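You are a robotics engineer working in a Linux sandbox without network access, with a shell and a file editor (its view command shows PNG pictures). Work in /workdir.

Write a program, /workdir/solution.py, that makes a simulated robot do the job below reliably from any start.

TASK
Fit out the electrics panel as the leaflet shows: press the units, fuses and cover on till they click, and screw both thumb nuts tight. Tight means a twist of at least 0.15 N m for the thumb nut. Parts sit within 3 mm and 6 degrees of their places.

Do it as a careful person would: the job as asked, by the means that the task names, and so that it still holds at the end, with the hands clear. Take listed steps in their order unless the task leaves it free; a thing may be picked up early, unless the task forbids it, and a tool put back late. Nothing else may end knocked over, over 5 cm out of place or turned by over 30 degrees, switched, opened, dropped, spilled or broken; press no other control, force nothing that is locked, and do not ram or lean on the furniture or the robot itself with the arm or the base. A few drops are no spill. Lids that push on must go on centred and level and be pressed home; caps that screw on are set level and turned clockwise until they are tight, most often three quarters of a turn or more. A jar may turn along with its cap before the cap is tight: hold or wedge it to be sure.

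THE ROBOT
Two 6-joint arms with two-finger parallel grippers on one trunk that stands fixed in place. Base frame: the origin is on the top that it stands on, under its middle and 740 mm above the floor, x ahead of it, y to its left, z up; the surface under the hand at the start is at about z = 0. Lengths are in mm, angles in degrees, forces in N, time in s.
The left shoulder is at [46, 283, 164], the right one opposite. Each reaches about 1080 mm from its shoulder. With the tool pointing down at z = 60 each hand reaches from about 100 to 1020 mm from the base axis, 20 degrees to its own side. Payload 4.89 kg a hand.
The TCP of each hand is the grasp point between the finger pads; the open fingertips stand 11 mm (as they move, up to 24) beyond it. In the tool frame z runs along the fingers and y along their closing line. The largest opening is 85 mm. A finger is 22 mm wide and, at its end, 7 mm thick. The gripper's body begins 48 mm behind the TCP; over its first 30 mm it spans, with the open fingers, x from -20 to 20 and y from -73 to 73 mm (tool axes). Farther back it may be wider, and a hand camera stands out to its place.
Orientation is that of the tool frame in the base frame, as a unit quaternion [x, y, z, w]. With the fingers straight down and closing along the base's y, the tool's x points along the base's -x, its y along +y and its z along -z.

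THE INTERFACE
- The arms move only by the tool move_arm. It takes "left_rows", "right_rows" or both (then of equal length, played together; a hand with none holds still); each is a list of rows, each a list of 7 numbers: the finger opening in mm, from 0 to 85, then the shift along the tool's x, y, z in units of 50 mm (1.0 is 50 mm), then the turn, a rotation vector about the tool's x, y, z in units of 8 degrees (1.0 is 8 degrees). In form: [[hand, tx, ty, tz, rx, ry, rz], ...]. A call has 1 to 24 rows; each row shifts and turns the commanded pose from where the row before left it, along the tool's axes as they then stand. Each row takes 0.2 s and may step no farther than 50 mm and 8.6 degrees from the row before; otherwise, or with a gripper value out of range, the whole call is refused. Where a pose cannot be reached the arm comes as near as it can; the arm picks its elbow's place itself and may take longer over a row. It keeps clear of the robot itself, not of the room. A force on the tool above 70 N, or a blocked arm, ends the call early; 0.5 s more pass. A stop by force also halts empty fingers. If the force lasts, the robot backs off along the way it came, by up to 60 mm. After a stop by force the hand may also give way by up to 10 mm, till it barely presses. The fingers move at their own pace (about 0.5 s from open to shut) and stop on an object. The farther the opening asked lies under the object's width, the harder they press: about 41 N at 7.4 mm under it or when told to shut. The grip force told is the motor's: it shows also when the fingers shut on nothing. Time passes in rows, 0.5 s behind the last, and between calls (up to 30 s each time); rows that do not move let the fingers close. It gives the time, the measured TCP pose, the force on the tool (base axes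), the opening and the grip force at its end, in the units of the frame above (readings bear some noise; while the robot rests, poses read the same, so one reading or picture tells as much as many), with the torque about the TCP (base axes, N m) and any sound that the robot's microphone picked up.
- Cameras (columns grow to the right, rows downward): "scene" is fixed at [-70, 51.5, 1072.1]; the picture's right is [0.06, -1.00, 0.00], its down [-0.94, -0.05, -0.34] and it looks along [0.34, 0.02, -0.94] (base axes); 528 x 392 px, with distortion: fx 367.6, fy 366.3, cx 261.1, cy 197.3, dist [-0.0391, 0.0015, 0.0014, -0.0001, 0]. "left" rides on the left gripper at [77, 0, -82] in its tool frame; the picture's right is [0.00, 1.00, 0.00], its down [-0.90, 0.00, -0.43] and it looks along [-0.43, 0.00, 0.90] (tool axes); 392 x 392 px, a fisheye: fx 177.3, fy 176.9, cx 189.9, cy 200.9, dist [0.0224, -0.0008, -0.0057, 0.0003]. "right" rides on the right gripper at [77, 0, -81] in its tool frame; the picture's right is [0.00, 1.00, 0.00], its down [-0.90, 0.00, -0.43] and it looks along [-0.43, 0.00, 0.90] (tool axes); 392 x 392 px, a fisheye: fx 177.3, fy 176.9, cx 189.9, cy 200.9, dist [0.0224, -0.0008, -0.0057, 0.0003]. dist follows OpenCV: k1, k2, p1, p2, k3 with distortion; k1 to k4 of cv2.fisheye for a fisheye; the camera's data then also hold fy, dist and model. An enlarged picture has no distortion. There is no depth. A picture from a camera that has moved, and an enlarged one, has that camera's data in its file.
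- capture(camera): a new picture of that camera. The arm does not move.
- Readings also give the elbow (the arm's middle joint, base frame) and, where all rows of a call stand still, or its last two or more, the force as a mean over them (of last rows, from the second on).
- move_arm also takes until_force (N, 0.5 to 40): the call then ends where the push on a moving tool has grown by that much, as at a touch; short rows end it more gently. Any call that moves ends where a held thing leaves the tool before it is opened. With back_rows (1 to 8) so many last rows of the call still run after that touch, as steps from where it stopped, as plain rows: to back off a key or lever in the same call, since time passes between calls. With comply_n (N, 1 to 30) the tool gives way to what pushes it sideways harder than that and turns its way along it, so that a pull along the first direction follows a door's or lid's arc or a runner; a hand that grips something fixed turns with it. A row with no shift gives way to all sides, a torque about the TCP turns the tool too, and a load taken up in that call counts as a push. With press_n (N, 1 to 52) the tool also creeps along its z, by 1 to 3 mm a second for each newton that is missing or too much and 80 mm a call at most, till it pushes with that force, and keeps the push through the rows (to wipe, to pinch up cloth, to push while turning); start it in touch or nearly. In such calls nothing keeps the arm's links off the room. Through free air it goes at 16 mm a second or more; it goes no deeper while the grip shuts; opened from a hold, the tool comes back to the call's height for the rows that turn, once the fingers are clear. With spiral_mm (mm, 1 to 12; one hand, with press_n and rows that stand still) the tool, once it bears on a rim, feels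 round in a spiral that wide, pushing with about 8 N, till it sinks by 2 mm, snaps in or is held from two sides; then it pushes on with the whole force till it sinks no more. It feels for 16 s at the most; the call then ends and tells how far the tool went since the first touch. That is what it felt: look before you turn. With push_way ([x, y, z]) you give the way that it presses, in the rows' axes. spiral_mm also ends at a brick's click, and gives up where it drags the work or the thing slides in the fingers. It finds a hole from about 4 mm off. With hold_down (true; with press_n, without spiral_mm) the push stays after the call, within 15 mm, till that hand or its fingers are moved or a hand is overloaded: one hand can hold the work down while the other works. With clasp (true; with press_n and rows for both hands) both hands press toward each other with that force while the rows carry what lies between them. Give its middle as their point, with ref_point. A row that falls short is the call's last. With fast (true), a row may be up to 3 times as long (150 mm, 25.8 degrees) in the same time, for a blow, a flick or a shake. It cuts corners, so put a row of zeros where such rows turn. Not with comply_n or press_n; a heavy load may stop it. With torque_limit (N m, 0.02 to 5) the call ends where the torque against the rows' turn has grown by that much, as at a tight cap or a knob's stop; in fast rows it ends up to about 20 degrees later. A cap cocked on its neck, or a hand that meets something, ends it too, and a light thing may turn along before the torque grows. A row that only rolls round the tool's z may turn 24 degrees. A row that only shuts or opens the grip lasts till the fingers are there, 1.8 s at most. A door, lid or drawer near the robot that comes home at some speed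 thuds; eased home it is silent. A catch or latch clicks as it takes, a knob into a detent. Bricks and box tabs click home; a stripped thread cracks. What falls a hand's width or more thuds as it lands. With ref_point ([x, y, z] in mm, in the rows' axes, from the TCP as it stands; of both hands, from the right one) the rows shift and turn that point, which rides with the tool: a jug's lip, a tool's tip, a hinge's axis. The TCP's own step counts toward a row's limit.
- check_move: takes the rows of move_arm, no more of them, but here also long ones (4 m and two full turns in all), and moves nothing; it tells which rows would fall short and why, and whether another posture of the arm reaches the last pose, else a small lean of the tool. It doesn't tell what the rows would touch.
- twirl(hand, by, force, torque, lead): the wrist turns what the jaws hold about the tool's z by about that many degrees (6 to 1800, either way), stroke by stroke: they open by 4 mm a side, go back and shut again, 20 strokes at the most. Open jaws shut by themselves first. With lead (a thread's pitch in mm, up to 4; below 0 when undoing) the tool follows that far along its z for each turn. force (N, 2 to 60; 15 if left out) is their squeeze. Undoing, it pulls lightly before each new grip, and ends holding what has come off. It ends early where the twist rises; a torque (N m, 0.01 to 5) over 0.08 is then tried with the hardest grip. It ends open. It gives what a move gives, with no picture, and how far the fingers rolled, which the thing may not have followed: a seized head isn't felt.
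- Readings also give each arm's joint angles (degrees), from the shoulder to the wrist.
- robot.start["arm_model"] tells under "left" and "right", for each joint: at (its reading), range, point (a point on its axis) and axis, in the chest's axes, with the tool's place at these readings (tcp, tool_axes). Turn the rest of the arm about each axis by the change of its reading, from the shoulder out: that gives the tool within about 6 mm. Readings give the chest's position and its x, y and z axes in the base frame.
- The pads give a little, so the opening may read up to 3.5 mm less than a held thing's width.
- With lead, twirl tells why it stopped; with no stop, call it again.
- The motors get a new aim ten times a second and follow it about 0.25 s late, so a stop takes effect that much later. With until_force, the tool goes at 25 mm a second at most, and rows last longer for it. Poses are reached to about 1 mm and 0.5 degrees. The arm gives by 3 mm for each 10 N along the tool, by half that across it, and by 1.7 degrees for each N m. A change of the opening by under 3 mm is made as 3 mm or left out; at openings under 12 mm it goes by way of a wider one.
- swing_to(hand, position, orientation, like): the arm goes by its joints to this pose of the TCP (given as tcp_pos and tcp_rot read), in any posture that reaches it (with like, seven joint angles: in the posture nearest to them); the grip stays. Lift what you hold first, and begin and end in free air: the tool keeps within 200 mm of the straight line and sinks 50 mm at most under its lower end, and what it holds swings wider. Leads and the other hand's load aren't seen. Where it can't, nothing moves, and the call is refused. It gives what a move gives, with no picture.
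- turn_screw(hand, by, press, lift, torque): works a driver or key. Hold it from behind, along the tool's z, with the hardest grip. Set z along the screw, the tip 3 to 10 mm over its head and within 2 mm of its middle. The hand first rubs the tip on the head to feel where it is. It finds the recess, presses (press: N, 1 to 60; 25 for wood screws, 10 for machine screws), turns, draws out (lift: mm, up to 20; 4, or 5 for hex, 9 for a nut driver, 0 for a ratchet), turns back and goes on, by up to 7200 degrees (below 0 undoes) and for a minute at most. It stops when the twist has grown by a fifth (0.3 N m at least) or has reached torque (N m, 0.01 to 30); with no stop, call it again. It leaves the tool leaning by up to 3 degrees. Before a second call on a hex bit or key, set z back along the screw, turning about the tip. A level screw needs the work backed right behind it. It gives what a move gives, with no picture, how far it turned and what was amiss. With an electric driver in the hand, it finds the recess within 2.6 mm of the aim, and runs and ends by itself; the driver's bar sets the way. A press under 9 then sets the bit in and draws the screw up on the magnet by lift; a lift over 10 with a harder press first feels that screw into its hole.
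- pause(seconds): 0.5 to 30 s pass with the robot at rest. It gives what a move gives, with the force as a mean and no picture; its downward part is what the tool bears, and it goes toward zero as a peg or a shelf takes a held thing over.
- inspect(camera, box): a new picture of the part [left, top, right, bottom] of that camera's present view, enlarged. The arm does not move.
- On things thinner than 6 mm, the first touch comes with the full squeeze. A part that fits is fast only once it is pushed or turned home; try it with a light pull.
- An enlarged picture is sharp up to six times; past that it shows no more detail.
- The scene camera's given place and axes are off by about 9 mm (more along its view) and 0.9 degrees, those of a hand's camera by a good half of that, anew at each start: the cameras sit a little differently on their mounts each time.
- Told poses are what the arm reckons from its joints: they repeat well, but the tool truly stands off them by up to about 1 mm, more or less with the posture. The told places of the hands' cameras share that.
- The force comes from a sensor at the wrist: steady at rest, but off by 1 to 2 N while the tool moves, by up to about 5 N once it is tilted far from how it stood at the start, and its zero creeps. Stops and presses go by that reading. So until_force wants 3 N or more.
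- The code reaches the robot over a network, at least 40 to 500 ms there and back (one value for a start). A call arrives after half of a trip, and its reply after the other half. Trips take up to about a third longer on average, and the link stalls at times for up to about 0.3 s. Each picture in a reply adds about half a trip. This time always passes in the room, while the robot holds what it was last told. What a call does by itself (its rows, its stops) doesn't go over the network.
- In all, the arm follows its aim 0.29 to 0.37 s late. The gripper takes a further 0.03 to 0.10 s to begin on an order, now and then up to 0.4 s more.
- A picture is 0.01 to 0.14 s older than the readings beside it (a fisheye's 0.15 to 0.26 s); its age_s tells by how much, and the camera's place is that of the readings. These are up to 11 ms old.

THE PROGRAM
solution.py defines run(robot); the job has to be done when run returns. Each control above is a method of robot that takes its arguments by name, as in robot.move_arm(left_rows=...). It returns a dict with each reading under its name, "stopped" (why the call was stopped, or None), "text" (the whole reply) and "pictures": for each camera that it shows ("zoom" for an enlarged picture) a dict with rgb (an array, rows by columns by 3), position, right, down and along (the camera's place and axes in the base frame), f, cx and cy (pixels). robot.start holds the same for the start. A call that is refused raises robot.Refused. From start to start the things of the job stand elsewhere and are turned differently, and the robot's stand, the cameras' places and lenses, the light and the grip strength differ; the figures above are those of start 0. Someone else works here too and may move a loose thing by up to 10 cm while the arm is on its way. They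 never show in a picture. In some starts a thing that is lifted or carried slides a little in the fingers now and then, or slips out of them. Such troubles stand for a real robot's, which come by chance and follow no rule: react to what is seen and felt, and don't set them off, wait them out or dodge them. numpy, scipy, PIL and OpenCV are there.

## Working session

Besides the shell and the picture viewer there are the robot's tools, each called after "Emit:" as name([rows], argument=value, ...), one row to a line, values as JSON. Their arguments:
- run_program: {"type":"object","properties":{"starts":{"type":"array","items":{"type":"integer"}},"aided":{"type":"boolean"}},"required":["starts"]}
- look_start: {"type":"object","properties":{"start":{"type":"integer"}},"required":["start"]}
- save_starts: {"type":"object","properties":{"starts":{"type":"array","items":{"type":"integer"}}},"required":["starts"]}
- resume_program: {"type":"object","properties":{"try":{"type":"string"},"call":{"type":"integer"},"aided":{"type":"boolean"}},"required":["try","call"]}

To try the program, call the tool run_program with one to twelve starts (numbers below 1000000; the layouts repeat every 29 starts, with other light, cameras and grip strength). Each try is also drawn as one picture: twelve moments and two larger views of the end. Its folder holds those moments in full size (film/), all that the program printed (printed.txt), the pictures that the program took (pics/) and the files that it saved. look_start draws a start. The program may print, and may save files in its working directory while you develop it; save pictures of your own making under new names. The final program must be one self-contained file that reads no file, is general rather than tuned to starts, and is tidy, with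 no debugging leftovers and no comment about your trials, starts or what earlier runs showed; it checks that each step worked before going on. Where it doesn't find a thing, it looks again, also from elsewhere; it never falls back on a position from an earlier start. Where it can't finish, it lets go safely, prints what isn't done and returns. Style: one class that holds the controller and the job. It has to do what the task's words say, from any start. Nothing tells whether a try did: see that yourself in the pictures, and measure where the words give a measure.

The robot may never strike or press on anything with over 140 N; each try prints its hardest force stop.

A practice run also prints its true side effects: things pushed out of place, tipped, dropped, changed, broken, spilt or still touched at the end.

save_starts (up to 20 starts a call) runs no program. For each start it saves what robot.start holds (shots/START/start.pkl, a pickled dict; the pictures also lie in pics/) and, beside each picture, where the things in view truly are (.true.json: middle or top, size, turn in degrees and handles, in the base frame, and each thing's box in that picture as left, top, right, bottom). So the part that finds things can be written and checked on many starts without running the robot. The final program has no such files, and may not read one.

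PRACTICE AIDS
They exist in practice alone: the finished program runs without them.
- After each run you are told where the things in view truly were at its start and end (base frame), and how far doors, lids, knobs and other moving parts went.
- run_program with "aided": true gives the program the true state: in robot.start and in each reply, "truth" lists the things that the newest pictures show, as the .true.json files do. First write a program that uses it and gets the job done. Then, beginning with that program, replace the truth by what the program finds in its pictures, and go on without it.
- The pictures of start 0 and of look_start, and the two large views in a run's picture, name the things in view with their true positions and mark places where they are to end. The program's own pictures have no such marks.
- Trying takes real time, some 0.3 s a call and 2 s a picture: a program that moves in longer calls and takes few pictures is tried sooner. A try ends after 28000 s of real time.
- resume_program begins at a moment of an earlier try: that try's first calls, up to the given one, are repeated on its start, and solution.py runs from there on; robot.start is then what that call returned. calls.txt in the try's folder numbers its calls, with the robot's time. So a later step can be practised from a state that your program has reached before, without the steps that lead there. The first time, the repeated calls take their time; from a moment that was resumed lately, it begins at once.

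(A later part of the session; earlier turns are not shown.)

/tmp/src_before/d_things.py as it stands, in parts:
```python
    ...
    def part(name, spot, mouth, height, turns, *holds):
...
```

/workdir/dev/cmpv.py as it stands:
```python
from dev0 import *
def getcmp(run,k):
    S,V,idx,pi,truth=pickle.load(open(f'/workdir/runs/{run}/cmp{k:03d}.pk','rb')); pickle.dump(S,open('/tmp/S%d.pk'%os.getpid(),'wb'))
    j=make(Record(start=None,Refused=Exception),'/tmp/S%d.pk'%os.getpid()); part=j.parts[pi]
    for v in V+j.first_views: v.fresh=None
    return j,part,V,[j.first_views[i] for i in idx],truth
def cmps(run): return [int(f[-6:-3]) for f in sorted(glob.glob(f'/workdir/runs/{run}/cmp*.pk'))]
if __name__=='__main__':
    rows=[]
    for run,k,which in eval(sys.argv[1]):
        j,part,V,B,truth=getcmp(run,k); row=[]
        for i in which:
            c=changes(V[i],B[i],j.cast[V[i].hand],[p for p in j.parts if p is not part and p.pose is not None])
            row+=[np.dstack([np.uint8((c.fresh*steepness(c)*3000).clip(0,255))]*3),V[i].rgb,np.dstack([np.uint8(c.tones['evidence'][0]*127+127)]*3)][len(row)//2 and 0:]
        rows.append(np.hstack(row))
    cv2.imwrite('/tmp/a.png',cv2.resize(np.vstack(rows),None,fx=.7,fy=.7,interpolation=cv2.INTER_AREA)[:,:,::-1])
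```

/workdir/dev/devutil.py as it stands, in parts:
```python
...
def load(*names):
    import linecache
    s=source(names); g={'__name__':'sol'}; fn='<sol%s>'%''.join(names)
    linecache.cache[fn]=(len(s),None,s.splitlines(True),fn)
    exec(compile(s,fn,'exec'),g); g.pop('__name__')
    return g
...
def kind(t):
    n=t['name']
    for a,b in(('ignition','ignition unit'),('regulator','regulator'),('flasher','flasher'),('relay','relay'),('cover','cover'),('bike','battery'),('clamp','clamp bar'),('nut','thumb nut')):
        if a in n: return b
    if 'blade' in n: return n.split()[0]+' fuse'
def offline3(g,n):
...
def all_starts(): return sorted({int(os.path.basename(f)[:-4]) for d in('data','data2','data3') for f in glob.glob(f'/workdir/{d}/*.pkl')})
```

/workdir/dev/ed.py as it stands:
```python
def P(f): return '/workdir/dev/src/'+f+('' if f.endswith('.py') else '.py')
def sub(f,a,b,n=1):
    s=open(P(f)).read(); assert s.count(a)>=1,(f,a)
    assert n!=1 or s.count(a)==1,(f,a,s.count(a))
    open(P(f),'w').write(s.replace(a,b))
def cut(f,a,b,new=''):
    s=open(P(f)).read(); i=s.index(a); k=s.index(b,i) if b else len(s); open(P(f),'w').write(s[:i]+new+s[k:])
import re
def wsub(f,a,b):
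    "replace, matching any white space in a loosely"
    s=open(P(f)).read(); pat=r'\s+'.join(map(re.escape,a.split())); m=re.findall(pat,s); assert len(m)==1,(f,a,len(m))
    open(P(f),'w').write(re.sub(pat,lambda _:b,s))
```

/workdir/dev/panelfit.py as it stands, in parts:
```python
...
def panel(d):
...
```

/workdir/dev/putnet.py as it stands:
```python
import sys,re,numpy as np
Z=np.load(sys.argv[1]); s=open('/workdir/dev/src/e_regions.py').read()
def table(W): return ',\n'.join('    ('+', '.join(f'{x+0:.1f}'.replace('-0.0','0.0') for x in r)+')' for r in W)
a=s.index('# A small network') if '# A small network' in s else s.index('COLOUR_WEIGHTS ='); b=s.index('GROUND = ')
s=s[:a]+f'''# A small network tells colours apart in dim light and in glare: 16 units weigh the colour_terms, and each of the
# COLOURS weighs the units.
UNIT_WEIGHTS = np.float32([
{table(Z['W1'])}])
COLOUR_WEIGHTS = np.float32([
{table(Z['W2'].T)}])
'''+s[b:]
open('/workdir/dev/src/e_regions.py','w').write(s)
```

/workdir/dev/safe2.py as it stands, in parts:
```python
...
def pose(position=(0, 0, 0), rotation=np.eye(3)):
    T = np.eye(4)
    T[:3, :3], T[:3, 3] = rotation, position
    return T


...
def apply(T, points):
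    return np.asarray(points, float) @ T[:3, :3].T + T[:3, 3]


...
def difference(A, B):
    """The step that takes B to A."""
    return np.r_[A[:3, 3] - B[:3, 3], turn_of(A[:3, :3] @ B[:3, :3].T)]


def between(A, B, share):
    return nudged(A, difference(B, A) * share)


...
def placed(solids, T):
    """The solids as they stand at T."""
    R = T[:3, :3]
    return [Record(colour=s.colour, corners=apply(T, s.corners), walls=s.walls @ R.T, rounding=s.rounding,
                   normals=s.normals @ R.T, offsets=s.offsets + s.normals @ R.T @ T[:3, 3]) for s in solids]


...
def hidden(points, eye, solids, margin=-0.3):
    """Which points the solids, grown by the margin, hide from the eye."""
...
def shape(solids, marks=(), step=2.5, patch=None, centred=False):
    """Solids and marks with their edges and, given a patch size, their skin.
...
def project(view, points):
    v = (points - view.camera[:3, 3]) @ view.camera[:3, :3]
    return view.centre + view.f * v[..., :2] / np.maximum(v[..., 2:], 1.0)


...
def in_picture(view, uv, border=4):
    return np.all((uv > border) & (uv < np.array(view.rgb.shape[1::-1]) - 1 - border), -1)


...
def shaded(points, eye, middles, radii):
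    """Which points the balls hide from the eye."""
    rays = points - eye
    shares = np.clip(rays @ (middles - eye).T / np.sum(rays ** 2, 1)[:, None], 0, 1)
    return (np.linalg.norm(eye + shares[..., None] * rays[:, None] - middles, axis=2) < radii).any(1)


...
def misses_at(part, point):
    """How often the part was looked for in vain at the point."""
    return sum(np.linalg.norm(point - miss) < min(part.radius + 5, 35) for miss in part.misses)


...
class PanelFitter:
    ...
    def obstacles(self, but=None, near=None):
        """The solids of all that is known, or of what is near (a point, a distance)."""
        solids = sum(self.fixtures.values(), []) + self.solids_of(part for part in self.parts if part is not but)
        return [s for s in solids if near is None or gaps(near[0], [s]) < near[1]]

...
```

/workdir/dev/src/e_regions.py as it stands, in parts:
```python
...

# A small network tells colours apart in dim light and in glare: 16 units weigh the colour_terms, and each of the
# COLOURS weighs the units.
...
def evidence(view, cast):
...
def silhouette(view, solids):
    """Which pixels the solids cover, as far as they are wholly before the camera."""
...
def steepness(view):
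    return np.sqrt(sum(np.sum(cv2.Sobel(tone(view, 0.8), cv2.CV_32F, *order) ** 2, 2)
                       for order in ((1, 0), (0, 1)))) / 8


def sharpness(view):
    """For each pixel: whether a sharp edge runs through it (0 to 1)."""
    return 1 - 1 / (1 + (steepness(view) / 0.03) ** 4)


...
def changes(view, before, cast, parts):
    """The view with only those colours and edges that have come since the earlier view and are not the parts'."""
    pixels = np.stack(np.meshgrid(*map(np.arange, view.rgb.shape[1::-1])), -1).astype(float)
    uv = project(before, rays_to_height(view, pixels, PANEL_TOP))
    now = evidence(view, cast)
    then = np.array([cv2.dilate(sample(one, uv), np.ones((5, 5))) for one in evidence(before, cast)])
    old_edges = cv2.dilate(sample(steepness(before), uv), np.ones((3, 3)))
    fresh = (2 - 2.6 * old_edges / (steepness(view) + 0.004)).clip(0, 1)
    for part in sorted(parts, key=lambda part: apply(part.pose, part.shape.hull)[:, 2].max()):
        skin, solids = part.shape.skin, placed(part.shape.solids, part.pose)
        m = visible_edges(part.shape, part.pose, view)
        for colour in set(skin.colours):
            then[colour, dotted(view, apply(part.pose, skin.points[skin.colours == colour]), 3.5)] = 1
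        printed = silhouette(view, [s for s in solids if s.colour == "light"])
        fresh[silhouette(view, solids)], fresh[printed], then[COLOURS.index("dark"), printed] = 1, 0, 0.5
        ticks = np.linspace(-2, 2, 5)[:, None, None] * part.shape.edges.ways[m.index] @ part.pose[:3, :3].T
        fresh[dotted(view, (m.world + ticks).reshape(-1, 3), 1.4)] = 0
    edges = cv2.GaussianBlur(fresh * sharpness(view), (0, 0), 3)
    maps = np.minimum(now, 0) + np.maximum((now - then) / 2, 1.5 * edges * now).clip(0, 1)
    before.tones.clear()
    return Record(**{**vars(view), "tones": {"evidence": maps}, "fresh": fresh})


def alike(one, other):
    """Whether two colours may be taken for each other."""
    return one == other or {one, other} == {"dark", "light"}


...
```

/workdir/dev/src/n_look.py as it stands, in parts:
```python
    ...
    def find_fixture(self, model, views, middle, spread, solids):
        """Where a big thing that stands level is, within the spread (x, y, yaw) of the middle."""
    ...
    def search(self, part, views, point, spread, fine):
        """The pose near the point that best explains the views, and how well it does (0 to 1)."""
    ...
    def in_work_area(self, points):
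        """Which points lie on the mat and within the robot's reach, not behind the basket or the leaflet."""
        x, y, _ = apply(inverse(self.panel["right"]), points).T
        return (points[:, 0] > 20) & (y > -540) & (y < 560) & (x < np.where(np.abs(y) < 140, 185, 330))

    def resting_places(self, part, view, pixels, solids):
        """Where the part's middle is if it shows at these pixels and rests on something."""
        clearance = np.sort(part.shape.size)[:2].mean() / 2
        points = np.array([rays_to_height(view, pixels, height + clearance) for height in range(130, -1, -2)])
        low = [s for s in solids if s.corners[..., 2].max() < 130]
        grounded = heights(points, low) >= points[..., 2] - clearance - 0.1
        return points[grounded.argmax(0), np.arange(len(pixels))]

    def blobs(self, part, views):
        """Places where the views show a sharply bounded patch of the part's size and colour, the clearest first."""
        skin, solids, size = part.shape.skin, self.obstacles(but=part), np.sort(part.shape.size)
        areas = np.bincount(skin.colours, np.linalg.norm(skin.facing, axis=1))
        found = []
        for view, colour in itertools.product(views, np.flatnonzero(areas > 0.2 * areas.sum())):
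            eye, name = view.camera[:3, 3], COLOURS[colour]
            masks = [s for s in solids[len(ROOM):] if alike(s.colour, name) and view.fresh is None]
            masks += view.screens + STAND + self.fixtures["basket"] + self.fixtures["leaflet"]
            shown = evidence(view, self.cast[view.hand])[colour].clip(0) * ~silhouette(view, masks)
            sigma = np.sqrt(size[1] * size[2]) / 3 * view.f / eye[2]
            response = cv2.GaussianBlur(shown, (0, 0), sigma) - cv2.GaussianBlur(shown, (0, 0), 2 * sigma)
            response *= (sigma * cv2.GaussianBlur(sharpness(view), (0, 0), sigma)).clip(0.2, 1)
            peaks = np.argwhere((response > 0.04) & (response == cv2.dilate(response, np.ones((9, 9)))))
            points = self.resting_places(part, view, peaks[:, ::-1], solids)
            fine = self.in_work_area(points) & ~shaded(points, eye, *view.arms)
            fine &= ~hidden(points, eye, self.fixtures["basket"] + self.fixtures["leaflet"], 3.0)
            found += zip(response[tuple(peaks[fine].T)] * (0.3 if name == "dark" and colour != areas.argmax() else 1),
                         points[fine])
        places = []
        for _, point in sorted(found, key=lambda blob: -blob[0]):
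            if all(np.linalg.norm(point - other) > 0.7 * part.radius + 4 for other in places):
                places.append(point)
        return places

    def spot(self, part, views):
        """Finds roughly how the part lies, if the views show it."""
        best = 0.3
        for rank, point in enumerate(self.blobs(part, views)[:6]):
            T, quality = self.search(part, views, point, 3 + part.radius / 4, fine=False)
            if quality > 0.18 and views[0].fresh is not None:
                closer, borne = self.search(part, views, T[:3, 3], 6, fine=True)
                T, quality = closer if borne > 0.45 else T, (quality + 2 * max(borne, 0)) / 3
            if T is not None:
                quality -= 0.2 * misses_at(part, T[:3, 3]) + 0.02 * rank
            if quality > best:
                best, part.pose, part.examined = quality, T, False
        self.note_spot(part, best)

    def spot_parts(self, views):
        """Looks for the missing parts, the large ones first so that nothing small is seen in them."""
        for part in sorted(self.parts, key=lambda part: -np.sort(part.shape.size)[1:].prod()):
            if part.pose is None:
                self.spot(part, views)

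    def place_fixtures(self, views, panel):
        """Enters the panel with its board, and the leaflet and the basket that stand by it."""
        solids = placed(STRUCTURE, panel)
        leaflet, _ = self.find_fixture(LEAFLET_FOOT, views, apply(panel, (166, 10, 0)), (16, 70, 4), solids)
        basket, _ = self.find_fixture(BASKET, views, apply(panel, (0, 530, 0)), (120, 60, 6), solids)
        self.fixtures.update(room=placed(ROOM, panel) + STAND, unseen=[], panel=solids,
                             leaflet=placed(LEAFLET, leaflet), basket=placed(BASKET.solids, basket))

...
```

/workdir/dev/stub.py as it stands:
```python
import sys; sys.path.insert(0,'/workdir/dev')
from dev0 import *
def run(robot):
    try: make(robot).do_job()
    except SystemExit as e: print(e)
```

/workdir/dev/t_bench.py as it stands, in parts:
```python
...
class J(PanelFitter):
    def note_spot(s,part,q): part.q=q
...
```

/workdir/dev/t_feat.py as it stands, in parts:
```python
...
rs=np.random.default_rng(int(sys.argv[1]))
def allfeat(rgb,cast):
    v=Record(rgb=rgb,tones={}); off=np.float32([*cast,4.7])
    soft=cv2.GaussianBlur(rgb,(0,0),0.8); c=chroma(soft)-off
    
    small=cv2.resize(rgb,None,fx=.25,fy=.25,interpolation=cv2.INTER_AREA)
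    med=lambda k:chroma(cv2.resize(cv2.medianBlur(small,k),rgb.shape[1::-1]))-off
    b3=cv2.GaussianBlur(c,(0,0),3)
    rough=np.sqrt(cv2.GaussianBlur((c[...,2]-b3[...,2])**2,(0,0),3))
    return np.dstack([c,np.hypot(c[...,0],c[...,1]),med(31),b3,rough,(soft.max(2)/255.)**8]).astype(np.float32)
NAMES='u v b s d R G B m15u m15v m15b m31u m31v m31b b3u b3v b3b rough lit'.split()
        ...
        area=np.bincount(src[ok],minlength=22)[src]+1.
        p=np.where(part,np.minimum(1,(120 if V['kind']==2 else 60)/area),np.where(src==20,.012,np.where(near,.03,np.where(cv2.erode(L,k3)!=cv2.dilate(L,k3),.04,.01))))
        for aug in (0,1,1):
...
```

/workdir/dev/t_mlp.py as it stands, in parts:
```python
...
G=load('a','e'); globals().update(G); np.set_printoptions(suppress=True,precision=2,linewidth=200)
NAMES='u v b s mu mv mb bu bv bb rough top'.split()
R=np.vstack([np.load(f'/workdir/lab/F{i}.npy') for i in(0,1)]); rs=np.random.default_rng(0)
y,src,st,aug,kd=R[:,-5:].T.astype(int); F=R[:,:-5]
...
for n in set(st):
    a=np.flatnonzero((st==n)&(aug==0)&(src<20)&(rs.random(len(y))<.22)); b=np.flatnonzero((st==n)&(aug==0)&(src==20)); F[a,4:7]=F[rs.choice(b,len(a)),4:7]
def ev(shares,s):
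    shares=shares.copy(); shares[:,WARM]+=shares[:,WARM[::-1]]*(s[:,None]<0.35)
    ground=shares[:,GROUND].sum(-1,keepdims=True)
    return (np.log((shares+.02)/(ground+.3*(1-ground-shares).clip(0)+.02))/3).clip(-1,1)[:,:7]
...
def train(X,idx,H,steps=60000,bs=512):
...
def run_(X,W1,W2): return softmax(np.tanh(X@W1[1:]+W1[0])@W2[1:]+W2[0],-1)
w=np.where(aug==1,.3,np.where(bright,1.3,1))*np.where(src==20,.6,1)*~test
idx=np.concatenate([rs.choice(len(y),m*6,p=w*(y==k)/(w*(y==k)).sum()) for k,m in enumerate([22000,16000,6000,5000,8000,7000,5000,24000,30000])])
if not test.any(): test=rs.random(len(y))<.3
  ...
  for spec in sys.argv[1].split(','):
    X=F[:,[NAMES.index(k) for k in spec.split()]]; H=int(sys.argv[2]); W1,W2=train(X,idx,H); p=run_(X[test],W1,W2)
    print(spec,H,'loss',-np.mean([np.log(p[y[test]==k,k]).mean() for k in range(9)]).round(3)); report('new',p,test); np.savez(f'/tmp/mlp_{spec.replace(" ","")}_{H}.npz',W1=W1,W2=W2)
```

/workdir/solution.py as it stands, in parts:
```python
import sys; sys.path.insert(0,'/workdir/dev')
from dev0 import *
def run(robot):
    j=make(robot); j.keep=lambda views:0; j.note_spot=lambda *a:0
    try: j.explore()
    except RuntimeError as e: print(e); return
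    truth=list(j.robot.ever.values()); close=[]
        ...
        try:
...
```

View /tmp/a.png

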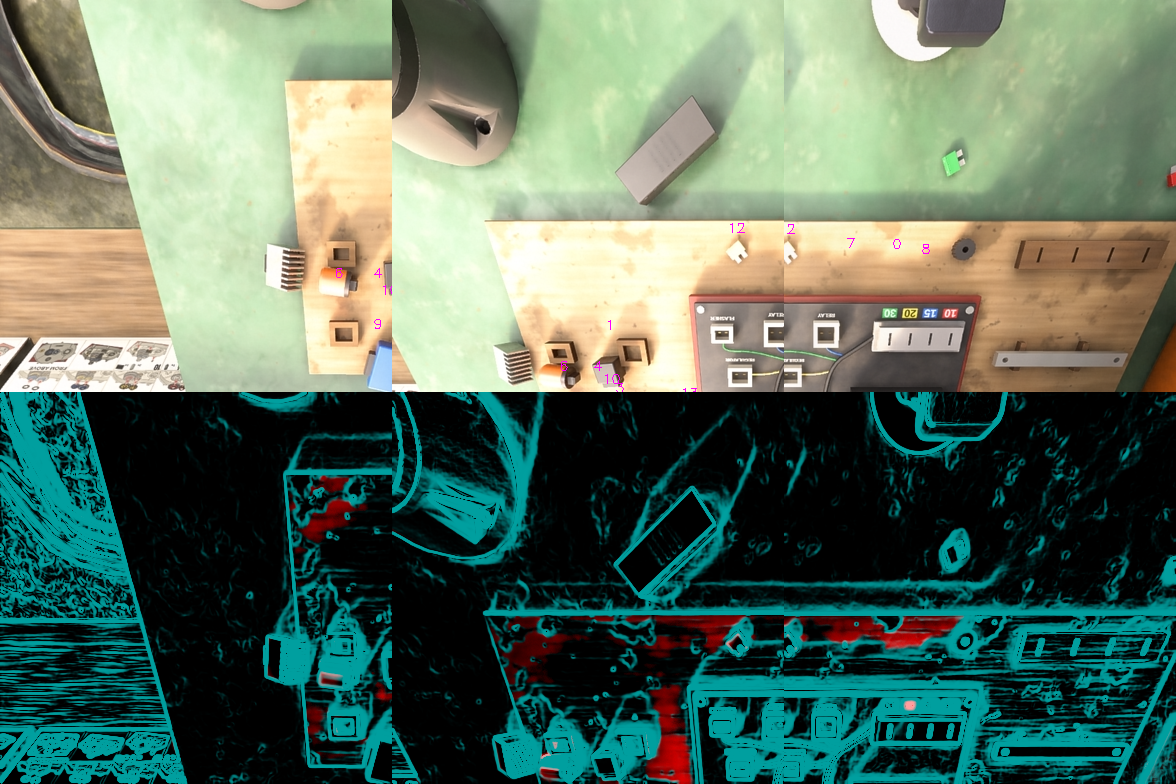

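```bash
cd /workdir/dev; python - <<'EOF'
s=open('t_feat.py').read()
s=s.replace("rough,(soft.max(2)/255.)**8]","rough,med(11)]").replace("np.where(cv2.erode(L,k3)!=cv2.dilate(L,k3),.04,.01))))","np.where(cv2.erode(L,k3)!=cv2.dilate(L,k3),.04,.01)*np.where((V['rgb'][1::3,1::3].max(2)>235),3,1))))")
open('t_feat.py','w').write(s)
s=open('t_mlp.py').read()
s=s.replace("rough top'","rough nu nv nb'")
s=s.replace("F[a,4:7]=F[rs.choice(b,len(a)),4:7]","b=rs.choice(b,len(a)); F[a,4:7]=F[b,4:7]; k=kd[a]<2; F[a[k],11:14]=F[b[k],4:7]")
s=s.replace("W1,W2=train(X,idx,H); p=","""W1,W2=train(X,idx,H,15000)
    hard=(y>6)*ev(run_(X,W1,W2),F[:,3]).max(1).clip(-.3,.5); hard=np.where(y>6,hard+.3,0)*w*np.where(aug==0,2,1); extra=rs.choice(len(y),len(idx)//12,p=hard/hard.sum())
    W1,W2=train(X,np.r_[idx,extra],H); p=""")
open('t_mlp.py','w').write(s)
EOF
(python t_feat.py 0 > o1.txt 2>&1 & python t_feat.py 1 > o2.txt 2>&1; wait)
T="[101,276,208,3,7,12,17,52,56]"
(python t_mlp.py "u v b s mu mv mb bu bv bb rough,u v b s mu mv mb bu bv bb rough nu nv nb,u v b s mu mv mb rough nu nv nb" 16 $T > o1.txt 2>&1 & python t_mlp.py "u v b s mu mv mb bu bv bb rough nu nv nb,u v b s mu mv mb rough nu nv nb" 32 $T > o2.txt 2>&1; wait); cat o1.txt o2.txt | grep -v "new aug"
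```

```text
u v b s mu mv mb bu bv bb rough 16 loss 0.504
new norm true [0.64 0.71 0.88 1.   0.66 0.89 0.98] weak% [14 13  4  0 20  7  0] false [0.  0.  0.1 0.  0.  0.  0. ]
new brig true [0.33 0.61 0.78 0.98 0.24 0.33 0.87] weak% [32 20  8  1 48 45  7] false [0.  0.1 0.  0.  0.1 0.  0. ]
u v b s mu mv mb bu bv bb rough nu nv nb 16 loss 0.501
new norm true [0.66 0.74 0.89 0.99 0.66 0.89 0.98] weak% [12 11  3  0 19  6  0] false [0.1 0.  0.  0.  0.  0.  0. ]
new brig true [0.36 0.63 0.77 0.95 0.22 0.25 0.86] weak% [31 18  8  3 47 48  7] false [0.1 0.  0.  0.  0.1 0.  0. ]
u v b s mu mv mb rough nu nv nb 16 loss 0.534
new norm true [0.62 0.7  0.88 0.99 0.63 0.9  0.98] weak% [14 13  3  0 20  6  1] false [0.1 0.  0.1 0.  0.  0.  0. ]
new brig true [0.35 0.6  0.77 0.95 0.22 0.27 0.86] weak% [30 19  7  2 47 47  7] false [0.  0.1 0.  0.  0.1 0.  0. ]
u v b s mu mv mb bu bv bb rough nu nv nb 32 loss 0.456
new norm true [0.68 0.77 0.92 0.99 0.71 0.9  0.99] weak% [12 10  3  0 15  5  0] false [0.1 0.1 0.1 0.  0.  0.  0. ]
new brig true [0.39 0.67 0.84 0.98 0.31 0.3  0.9 ] weak% [29 16  6  1 42 46  7] false [0.  0.  0.  0.  0.1 0.  0. ]
u v b s mu mv mb rough nu nv nb 32 loss 0.497
new norm true [0.62 0.76 0.87 0.99 0.62 0.9  0.99] weak% [15 10  4  0 21  6  0] false [0.  0.1 0.1 0.  0.  0.  0. ]
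new brig true [0.34 0.64 0.83 0.98 0.22 0.29 0.86] weak% [31 18  5  1 48 46  7] false [0. 0. 0. 0. 0. 0. 0.]
```

```bash
cd /workdir/dev; python - <<'EOF'
s=open('t_mlp.py').read()
s=s.replace("hard=(y>6)*ev(run_(X,W1,W2),F[:,3]).max(1).clip(-.3,.5); hard=np.where(y>6,hard+.3,0)*w*np.where(aug==0,2,1); extra=rs.choice(len(y),len(idx)//12,p=hard/hard.sum())",
"hard=ev(run_(X,W1,W2),F[:,3])[:,WARM].max(1).clip(-.2,.5); hard=np.where((y>6)&(F[:,2]>.4)&(F[:,10]<.04),hard+.2,0)*w*np.where(aug==0,2,1); extra=rs.choice(len(y),len(idx)//100,p=hard/hard.sum())")
s=s.replace("[22000,16000,6000,5000,8000,7000,5000,24000,30000]","[24000,16000,6000,5000,8000,7000,5000,22000,30000]")
open('t_mlp.py','w').write(s)
EOF
T="[101,276,208,3,7,12,17,52,56]"
(python t_mlp.py "u v b s mu mv mb bu bv bb rough,u v b s mu mv mb bu bv bb rough nu nv nb" 16 $T > o1.txt 2>&1 & python t_mlp.py "u v b s mu mv mb bu bv bb rough" 18 "[]" > o2.txt 2>&1; wait); cat o1.txt o2.txt | grep -v "new aug"
```

```text
u v b s mu mv mb bu bv bb rough 16 loss 0.449
new norm true [0.82 0.79 0.96 0.99 0.69 0.92 0.99] weak% [ 7  8  2  0 16  4  0] false [0.4 0.1 0.1 0.  0.  0.  0. ]
new brig true [0.57 0.68 0.89 0.97 0.29 0.34 0.88] weak% [21 15  5  1 45 45  7] false [0.3 0.1 0.  0.  0.2 0.1 0. ]
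u v b s mu mv mb bu bv bb rough nu nv nb 16 loss 0.446
new norm true [0.8  0.8  0.95 0.99 0.68 0.93 0.99] weak% [ 7  9  2  0 18  3  0] false [0.3 0.1 0.1 0.  0.  0.  0. ]
new brig true [0.54 0.7  0.91 0.98 0.24 0.32 0.88] weak% [21 14  4  1 47 45  7] false [0.2 0.1 0.  0.  0.2 0.1 0. ]
u v b s mu mv mb bu bv bb rough 18 loss 0.282
new norm true [0.88 0.79 0.97 0.99 0.73 0.95 0.96] weak% [ 3  8  1  1 13  2  1] false [0.4 0.1 0.  0.  0.  0.  0. ]
new brig true [0.77 0.73 0.96 0.97 0.57 0.9  0.92] weak% [ 9 12  2  1 24  5  4] false [0.3 0.1 0.  0.  0.1 0.  0. ]
```

```bash
cd /workdir/dev; sed -i 's/16 units weigh/some units weigh/' putnet.py; python putnet.py /tmp/mlp_uvbsmumvmbbubvbbrough_18.npz; awk 'length>120' src/e_regions.py | wc -l; python - <<'EOF'
from ed import *
sub('e_regions','''def sharpness(view):
    """For each pixel: whether a sharp edge runs through it (0 to 1)."""
    return 1 - 1 / (1 + (steepness(view) / 0.03) ** 4)
''','''def sharpness(view, least):
    """For each pixel: whether an edge of at least that steepness runs through it (0 to 1)."""
    return 1 - 1 / (1 + (steepness(view) / least) ** 4)
''')
sub('e_regions','fresh * sharpness(view)','fresh * sharpness(view, 0.03)')
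cut('n_look','    def blobs(','    def spot_parts(','''    def blobs(self, part, views):
        """Places where the views show a sharply bounded patch of the part's size and colour, the clearest first.
        White counts a little for every part, since glare may make it look so."""
        skin, solids, size = part.shape.skin, self.obstacles(but=part), np.sort(part.shape.size)
        areas = np.bincount(skin.colours, np.linalg.norm(skin.facing, axis=1))
        weights = {COLOURS[i]: 0.3 if COLOURS[i] == "dark" and area < areas.max() else 1.0
                   for i, area in enumerate(areas) if area > 0.2 * areas.sum()}
        found = []
        for view, (colour, weight) in itertools.product(views, {"light": 0.3, **weights}.items()):
            eye = view.camera[:3, 3]
            masks = [s for s in solids[len(ROOM):] if alike(s.colour, colour) and view.fresh is None]
            masks += view.screens + STAND + self.fixtures["basket"] + self.fixtures["leaflet"]
            shown = evidence(view, self.cast[view.hand])[COLOURS.index(colour)].clip(0) * ~silhouette(view, masks)
            sigma = np.sqrt(size[1] * size[2]) / 3 * view.f / eye[2]
            response = cv2.GaussianBlur(shown, (0, 0), sigma) - cv2.GaussianBlur(shown, (0, 0), 2 * sigma)
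            peaks = np.argwhere((response > 0.04) & (response == cv2.dilate(response, np.ones((9, 9)))))
            response *= weight * (sigma * cv2.GaussianBlur(sharpness(view, 0.07), (0, 0), sigma)).clip(0.3, 1)
            points = self.resting_places(part, view, peaks[:, ::-1], solids)
            fine = self.in_work_area(points) & ~shaded(points, eye, *view.arms)
            fine &= ~hidden(points, eye, self.fixtures["basket"] + self.fixtures["leaflet"], 3.0)
            found += zip(response[tuple(peaks[fine].T)], points[fine])
        places = []
        for _, point in sorted(found, key=lambda blob: -blob[0]):
            if all(np.linalg.norm(point - other) > 0.7 * part.radius + 4 for other in places):
                places.append(point)
        return places

    def spot(self, part, views):
        """Finds roughly how the part lies, if the views show it."""
        best = 0.3
        for rank, point in enumerate(self.blobs(part, views)[:24]):
            if rank > 5 and best > 0.5:
                break
            T, quality = self.search(part, views, point, 3 + part.radius / 4, fine=False)
            if quality > 0.18 and views[0].fresh is not None:
                closer, borne = self.search(part, views, T[:3, 3], 6, fine=True)
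                T, quality = closer if borne > 0.45 else T, (quality + 2 * max(borne, 0)) / 3
            if T is not None:
                quality -= 0.2 * misses_at(part, T[:3, 3]) + 0.05 * np.log1p(rank)
            if quality > best:
                best, part.pose, part.examined = quality, T, False
        self.note_spot(part, best)

''')
EOF
python t_why.py "[(101,'yellow fuse'),(101,'flasher'),(294,'regulator'),(101,'regulator'),(101,'relay')]"; (python t_bench.py "[101,294,241,276,248,267,201]" x > o1.txt 2>&1 & python t_bench.py "[270,211,222,208,271,238,0,1,2,3]" x > o2.txt 2>&1; wait); cat o1.txt o2.txt
```

```text
0
101 yellow fuse cast [ 7.2 -4.2] blobs 74 near rank 1 5 q 0.53 err 1 colour [0.1] like 0.46 fine 0.41
101 flasher cast [ 7.2 -4.2] blobs 45 near rank 1 13 q 0.53 err 1 colour [0.1] like 0.48 fine 0.54
294 regulator cast [ 3.8 -3.4] blobs 14 near rank 0 6 q 0.47 err 7 colour [0.2] like 0.34 fine 0.47
101 regulator cast [ 7.2 -4.2] blobs 15 near rank 0 6 q 0.77 err 2 colour [0.2] like 0.65 fine 0.57
101 relay cast [ 7.2 -4.2] blobs 35 near rank 0 3 q 0.7 err 1 colour [0.3] like 0.54 fine 0.62
276:yellow fuse:6:0.85
ignitio 0.81/0.97/1.05 regulat 0.48/0.54/0.75 flasher 0.47/0.59/0.72 relay 0.69/0.76/1.00 red fus 0.67/0.78/0.83 blue fu 0.76/0.89/1.07 yellow  0.50/0.85/1.02 green f 0.63/0.69/0.91 cover 0.75/0.82/0.94 battery 0.67/0.70/0.79 clamp b 0.89/0.98/1.03 thumb n 0.87/0.93/1.13
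regulat 0.71/0.73/0.82 flasher 0.75/0.79/0.88 ignitio 0.82/0.90/1.12 relay 0.79/0.90/1.01 cover 0.93/0.95/1.11 yellow  0.77/0.94/1.12 green f 0.90/1.00/1.05 thumb n 0.92/0.96/0.99 clamp b 0.91/1.00/1.05 battery 0.79/0.85/0.98 red fus 1.06/1.08/1.09 blue fu 1.02/1.04/1.11
238:flasher:11:1.15 | 0:green fuse:8:0.55
ignitio 0.75/0.91/1.18 regulat 0.51/0.69/0.86 flasher 0.64/0.76/0.83 relay 0.79/0.95/1.04 red fus 0.76/0.89/0.95 blue fu 0.81/0.91/1.05 yellow  0.63/0.79/1.01 green f 0.60/0.78/0.91 cover 0.91/0.97/1.08 battery 0.67/0.73/0.87 clamp b 0.87/0.91/0.97 thumb n 0.60/0.93/1.10
flasher 0.95/1.02/1.09 regulat 0.82/0.89/0.95 relay 0.96/1.01/1.10 ignitio 0.96/1.03/1.12 cover 1.06/1.09/1.17 yellow  1.04/1.07/1.13 thumb n 0.82/0.97/1.02 green f 1.00/1.01/1.05 red fus 1.06/1.08/1.10 clamp b 1.02/1.06/1.10 blue fu 1.04/1.05/1.10 battery 0.92/0.93/1.01
```

```bash
cd /workdir/dev; cat t_cmp.py | cut -c1-250; ls ../runs/*/cmp*.pk | cut -d/ -f3 | uniq -c | awk '{printf "%s:%s ",$2,$1}'; (python t_bench.py "[4,5,6,7,9,10,8,11,13,15,17,18,19,20]" x > o1.txt 2>&1 & python t_bench.py "[12,14,16,21,22,25,49,51,52,53,55,56,57]" x > o2.txt 2>&1; wait); cat o1.txt o2.txt
```

```text
from cmpv import *
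np.set_printoptions(precision=0)
for run in sys.argv[1:]:
    log=open(f'/workdir/runs/{run}/log.txt').read().split('\n')
    for i,l in enumerate(log):
        if not ('STOP DROP' in l or 'left the tool' in l and 'STOP' in l): continue
        ks=[re.search(r'compared 8 cmp(\d+)',x) for x in log[i:i+4]]; ks=[int(k[1]) for k in ks if k]
        if not ks: continue
        j,part,V,B,truth=getcmp(run,ks[0]); t0=time.time()
        C=[changes(v,b,j.cast[v.hand],[p for p in j.parts if p is not part and p.pose is not None]) for v,b in zip(V,B)]
        ts=[np.array(t['centre']) for t in truth if kind(t)==part.name]; err=lambda p:min(np.linalg.norm(p-t) for t in ts)
        out=[]
        for pt in j.blobs(part,C)[:5]:
            T,q=j.search(part,C,pt,3+part.radius/4,False)
            if T is None: continue
            F,f=j.search(part,C,T[:3,3],6,True) if q>.15 else (T,0)
            if F is None: F=T
            out.append(f"{'*' if err(F[:3,3])<part.radius*.5 else ''}{err(F[:3,3]):.0f}:{q:.2f}/{f:.2f}")
        print(run[4:],ks[0],part.name,ts[-1],'  '.join(out),flush=True)
046_start11:22 046_start15:26 046_start17:20 046_start18:26 046_start20:4 046_start22:37 046_start6:1 046_start9:15 047_start17:2 048_start22:2 049_start15:2 050_start9:10 052_start7:1 053_start49:2 053_start52:2 9:flasher:95:0.58 | 9:relay:False:0.30 | 15:flasher:10:1.00 | 18:thumb nut:7:0.82 | 19:thumb nut:7:1.24
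ignitio 0.82/1.02/1.09 regulat 0.55/0.69/0.81 flasher 0.64/0.76/0.92 relay 0.70/0.78/0.97 red fus 0.76/0.80/0.95 blue fu 0.65/0.85/0.91 yellow  0.72/0.75/0.91 green f 0.71/0.80/0.89 cover 0.75/1.05/1.12 battery 0.64/0.66/0.85 clamp b 0.79/0.88/0.99 thumb n 0.77/1.00/1.13
battery 0.96/0.99/1.01 clamp b 1.05/1.09/1.13 thumb n 0.90/0.95/1.02 red fus 1.09/1.12/1.15 blue fu 1.06/1.08/1.12 cover 1.06/1.09/1.14 yellow  1.01/1.08/1.14 green f 1.01/1.05/1.08 ignitio 1.06/1.06/1.11 relay 0.72/0.91/1.07 regulat 0.77/0.81/0.91 flasher 0.74/0.75/1.06

ignitio 0.77/1.03/1.17 regulat 0.53/0.63/0.80 flasher 0.60/0.68/0.87 relay 0.78/0.86/1.03 red fus 0.79/0.83/0.91 blue fu 0.92/0.94/1.09 yellow  0.68/0.74/0.98 green f 0.69/0.76/0.87 cover 0.73/0.88/1.02 battery 0.58/0.68/0.84 clamp b 0.86/0.90/0.98 thumb n 0.58/0.85/1.09
battery 0.79/0.87/1.00 clamp b 1.04/1.06/1.11 thumb n 0.77/0.97/1.04 red fus 1.09/1.11/1.13 green f 1.00/1.04/1.09 cover 1.07/1.10/1.14 yellow  1.11/1.11/1.12 blue fu 1.07/1.08/1.08 ignitio 1.03/1.04/1.10 relay 0.96/1.01/1.09 regulat 0.89/0.90/0.90 flasher 0.91/0.93/1.04
```

```bash
cd /workdir/dev; SRC=src_bak2 python t_bench.py "[9]" | head -1; python t_why.py "[(9,'flasher'),(9,'relay')]"; python - <<'EOF'
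import cv2; cv2.imwrite('/tmp/a.png',cv2.resize(cv2.imread('/tmp/a.png'),None,fx=.8,fy=.8))
EOF
```

```text
9:flasher:95:0.47 | 9:relay:587:0.52
9 flasher cast [ 8.3 -7.1] blobs 43 near rank 2 11 q 0.62 err 2 colour [0.2] like 0.48 fine 0.43
9 relay cast [ 8.3 -7.1] blobs 45 near rank 3 11 q -0.31 err 3 colour [0.6] like 0.55 fine 0.00
```

View /tmp/a.png

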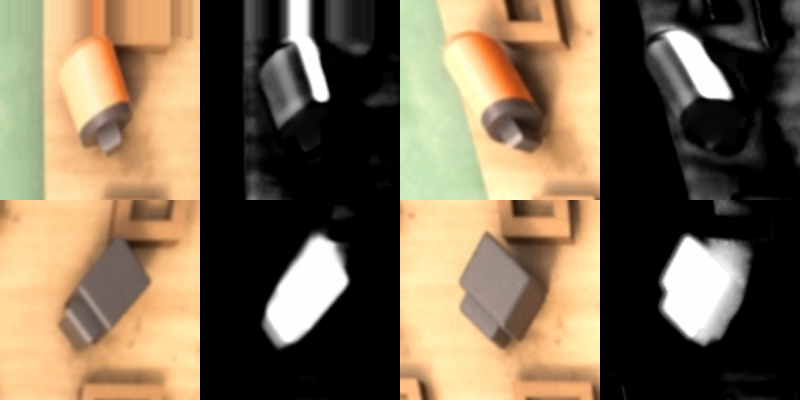

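```bash
cd /workdir/dev; cat > t_cross.py <<'EOF'
from devutil import *
G=load(); globals().update(G); W={}
pairs=[('flasher','relay'),('relay','flasher'),('regulator','relay'),('relay','regulator'),('thumb nut','relay'),('relay','cover'),('regulator','flasher'),('red fuse','yellow fuse'),('green fuse','yellow fuse'),('yellow fuse','green fuse'),('green fuse','blue fuse'),('yellow fuse','red fuse'),('blue fuse','yellow fuse')]
for n in eval(sys.argv[1]):
    D,j=offline3(G,n); j.place_fixtures(D['survey'],between(j.panel['left'],j.panel['right'],.5))
    for a,b in pairs:
        t,V=[(t,V) for t,V in D['close'] if kind(t)==b][0]; p=[p for p in j.parts if p.name==a][0]
        W.setdefault((a,b),[]).append(max(j.search(p,V,np.array(t['centre']),s,True)[1] for s in (6,12)))
for k,v in W.items(): print(f'{k[0][:6]}@{k[1][:6]}',' '.join(f'{x:.2f}' for x in sorted(v)[::-1][:3]),end=' | ')
print()
EOF
L="[9,0,101,294,276,241,5,12]"; (SRC=src_bak2 python t_cross.py $L > o1.txt 2>&1 & python t_cross.py $L > o2.txt 2>&1; wait); cat o1.txt o2.txt; R="046_start9 046_start11 046_start15 046_start17 046_start18 046_start22"; (SRC=src_bak2 python t_cmp.py $R > o1.txt 2>&1 & python t_cmp.py $R > o2.txt 2>&1; wait); python - <<'EOF'
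import re
for a,b in zip(open('/workdir/dev/o1.txt'),open('/workdir/dev/o2.txt')):
    def f(l):
        c=re.findall(r'(\*?)(\d+):(-?[\d.]+)/(-?[\d.]+)',l); s=lambda x:(float(x[2])+2*max(float(x[3]),0))/3
        return '%.2f/%.2f'%(max([s(x) for x in c if x[0]],default=0),max([s(x) for x in c if not x[0]],default=0))
    print(a.split('[')[0][5:],f(a),'->',f(b),end=' | ')
EOF
```

```text
flashe@relay 0.37 0.34 0.26 | relay@flashe 0.43 0.32 -0.03 | regula@relay 0.26 0.23 0.19 | relay@regula 0.33 0.26 0.25 | thumb @relay 0.44 0.43 0.43 | relay@cover 0.72 0.58 0.57 | regula@flashe 0.18 0.02 -0.11 | red fu@yellow -0.45 -0.50 -0.54 | green @yellow -0.39 -0.41 -0.46 | yellow@green  -0.43 -0.44 -0.65 | green @blue f 0.39 -0.51 -0.53 | yellow@red fu -0.49 -0.51 -0.54 | blue f@yellow -0.35 -0.36 -0.50 | 
flashe@relay 0.40 0.40 0.36 | relay@flashe 0.42 0.25 -0.05 | regula@relay 0.10 0.09 0.05 | relay@regula 0.43 0.39 0.35 | thumb @relay 0.55 0.41 0.40 | relay@cover 0.60 0.60 0.59 | regula@flashe 0.01 -0.10 -0.34 | red fu@yellow 0.06 -0.06 -0.44 | green @yellow -0.03 -0.25 -0.42 | yellow@green  -0.29 -0.31 -0.31 | green @blue f -0.43 -0.46 -0.46 | yellow@red fu -0.42 -0.44 -0.46 | blue f@yellow -0.06 -0.18 -0.37 | 
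9 12 regulator  0.65/0.08 -> 0.00/0.79 | 9 80 green fuse  0.00/0.00 -> 0.00/-0.04 | 9 111 clamp bar  0.71/0.37 -> 0.00/0.41 | 11 4 ignition unit  0.97/0.01 -> 0.96/0.01 | 11 25 flasher  1.01/0.18 -> 1.04/0.18 | 11 39 relay  0.62/0.25 -> 0.60/0.26 | 15 20 flasher  0.00/0.18 -> 0.00/0.19 | 15 44 red fuse  0.80/0.04 -> 0.83/0.05 | 15 73 yellow fuse  1.06/0.00 -> 1.07/-0.03 | 15 120 thumb nut  0.98/0.52 -> 1.00/0.50 | 17 12 regulator  0.58/0.06 -> 0.64/0.04 | 17 25 flasher  1.08/0.25 -> 1.14/0.17 | 17 39 relay  0.68/0.28 -> 0.64/0.36 | 18 4 ignition unit  0.79/0.64 -> 0.97/0.05 | 18 16 regulator  0.00/0.00 -> 0.00/0.01 | 18 28 flasher  1.07/0.16 -> 1.09/0.15 | 18 55 red fuse  0.00/0.83 -> 0.00/0.81 | 18 95 green fuse  0.99/0.00 -> 1.04/0.02 | 18 107 green fuse  0.88/0.00 -> 0.94/-0.02 | 18 117 green fuse  0.00/0.00 -> 0.00/0.02 | 18 130 cover  0.66/0.23 -> 0.64/0.20 | 18 164 thumb nut  0.72/0.50 -> 0.69/0.29 | 22 4 ignition unit  0.00/0.12 -> 0.00/0.14 | 22 17 regulator  1.02/0.04 -> 1.12/0.04 | 22 68 yellow fuse  0.91/0.29 -> 0.90/0.04 | 22 72 yellow fuse  0.74/0.29 -> 0.85/0.14 | 22 85 green fuse  1.06/0.00 -> 1.14/0.01 | 22 115 clamp bar  0.66/0.67 -> 0.84/0.70 | 22 126 thumb nut  0.73/0.34 -> 0.75/0.37 | 
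```

```bash
cd /workdir/dev; grep -h "9 12 \|9 111 \|18 55" o1.txt o2.txt; for i in 1 2; do sed "s/t0=time.time()/j.random=np.random.default_rng($i)/" t_cmp.py > /tmp/t_cmp$i.py; (PYTHONPATH=. python /tmp/t_cmp$i.py 046_start9 | grep -v green) & done; wait
```

```text
start9 12 regulator [ 332. -241.   25.] *16:0.77/0.59  130:0.24/0.00
start9 111 clamp bar [342.  98.  82.] *1:0.44/0.84  129:0.50/0.16  87:0.38/0.37  126:0.18/0.00
start18 55 red fuse [241.  89.  15.] 11:0.65/0.92
start9 12 regulator [ 332. -241.   25.] 19:0.90/0.74  166:0.06/0.00  144:0.02/0.00
start9 111 clamp bar [342.  98.  82.] 74:0.19/0.52  113:0.35/0.33  181:0.18/0.00  290:-0.07/0.00
start18 55 red fuse [241.  89.  15.] 8:0.70/0.87  299:-0.25/0.00  280:-0.16/0.00  274:-0.66/0.00  294:-0.05/0.00Traceback (most recent call last):
  File "/tmp/t_cmp1.py", line 1, in <module>
    from cmpv import *
  File "/workdir/dev/cmpv.py", line 1, in <module>
    from dev0 import *
  File "/workdir/dev/dev0.py", line 4, in <module>
    G=load(); G.pop("run"); globals().update(G)
  File "/workdir/dev/devutil.py", line 10, in load
    exec(compile(s,fn,'exec'),g); g.pop('__name__')
    ~~~~^^^^^^^^^^^^^^^^^^^^^^^^
  File "<sol>", line 12, in <module>
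    import cv2
ModuleNotFoundError: No module named 'cv2'
Traceback (most recent call last):
  File "/tmp/t_cmp2.py", line 1, in <module>
    from cmpv import *
  File "/workdir/dev/cmpv.py", line 1, in <module>
    from dev0 import *
  File "/workdir/dev/dev0.py", line 4, in <module>
    G=load(); G.pop("run"); globals().update(G)
  File "/workdir/dev/devutil.py", line 10, in load
    exec(compile(s,fn,'exec'),g); g.pop('__name__')
    ~~~~^^^^^^^^^^^^^^^^^^^^^^^^
ModuleNotFoundError: No module named 'cv2'
```

```bash
cd /workdir/dev; cat > t_cmp2.py <<'EOF'
from cmpv import *
np.set_printoptions(precision=0)
j,part,V,B,truth=getcmp(sys.argv[1],int(sys.argv[2]))
C=[changes(v,b,j.cast[v.hand],[p for p in j.parts if p is not part and p.pose is not None]) for v,b in zip(V,B)]
t=[np.array(t['centre']) for t in truth if kind(t)==part.name][-1]
print([round(np.linalg.norm(b-t)) for b in j.blobs(part,C)]); j.note_spot=lambda p,q:print(q,p.pose is not None and p.pose[:3,3]-t); part.pose=None; j.spot(part,C)
c=np.bincount(part.shape.skin.colours).argmax(); K=[i for i,v in enumerate(C) if in_picture(v,project(v,t),30)][:4]
cv2.imwrite(sys.argv[3],np.vstack([np.hstack([cv2.resize(C[i].rgb,(260,260)) for i in K]),np.hstack([cv2.resize(np.dstack([np.uint8(C[i].tones['evidence'][c]*127+127)]*3),(260,260)) for i in K])])[:,:,::-1])
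EOF
python t_cmp2.py 046_start9 111 /tmp/a.png; SRC=src_bak2 python t_cmp2.py 046_start9 111 /tmp/b.png; python -c "
import cv2,numpy as np
a,b=cv2.imread('/tmp/a.png'),cv2.imread('/tmp/b.png'); cv2.imwrite('/tmp/a.png',np.vstack([a,b[260:]]))"
```

```text
[87, 160, 220, 289]
0.40578845696182597 [ 51.  37. -38.]
[46, 158, 95, 131]
0.7068670066578268 [ 1. -1.  0.]
```

View /tmp/a.png

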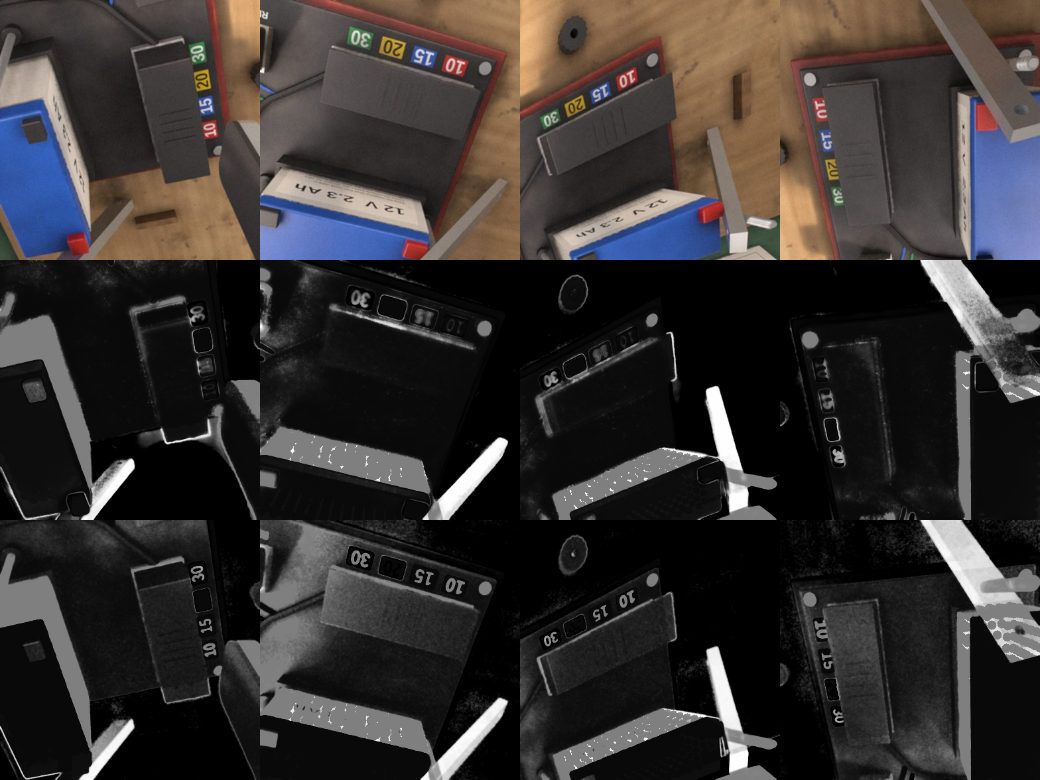

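```bash
cd /workdir/dev; cat > t_fix3.py <<'EOF'
from devutil import *
G=load(); globals().update(G); np.set_printoptions(suppress=True,precision=1,linewidth=200); R=[]
for n in all_starts():
    D,j=offline3(G,n); V=D['survey']; P=between(j.panel['left'],j.panel['right'],.5)
    T,q=j.find_fixture(PLATE,V,np.array([340.,-20,0]),(110,220,20),STAND); S=placed(STRUCTURE,P)
    L,_=j.find_fixture(LEAFLET_FOOT,V,apply(P,(166,10,0)),(16,70,4),S); B,_=j.find_fixture(BASKET,V,apply(P,(0,530,0)),(120,60,6),S)
    tr=lambda k:np.array(([t['centre'] for t in D['truth'] if k in t['name']]or[[np.nan]*3])[0])[:2]
    R.append([n,q*10,*difference(T,P)[[0,1,5]],*(apply(L,(96.5,0,0))[:2]-tr('leaflet')),*(B[:2,3]-tr('basket'))])
R=np.array(R); print(np.nanpercentile(R[:,1:],[0,10,50,90,100],axis=0)); print(R[np.nanmax(np.abs(R[:,2:]),1)>14])
EOF
(SRC=src_bak2 python t_fix3.py > o1.txt 2>&1 & python t_fix3.py > o2.txt 2>&1; wait); cat o1.txt o2.txt; cp stub.py ../solution.py
```

```text
[[ 13.3  -1.7  -2.7  -0.6  -1.  -12.6  -3.6  -5.8]
 [ 16.   -0.9  -1.7  -0.1  -0.3  -3.6  -0.9  -5.1]
 [ 17.7   0.1   0.    0.4   0.7  -1.4   1.9  -3.5]
 [ 18.4   1.3   1.2   1.    1.8   1.3   3.7  -1.3]
 [ 19.3   2.6   2.5   3.    2.3   6.8   4.7  -1. ]]
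[]
[[ 14.2  -1.9  -2.5  -0.3  -1.7 -11.6  -2.2  -6.7]
 [ 16.6  -0.5  -1.8   0.1  -0.4  -3.8  -0.1  -5.7]
 [ 17.6   0.5   0.4   0.4   0.8  -1.8   2.   -3.9]
 [ 18.2   1.6   1.6   1.1   1.7   0.8   3.9  -2.2]
 [ 19.    2.4   4.4   1.8   2.3   4.7   5.9  -1.4]]
[]
```

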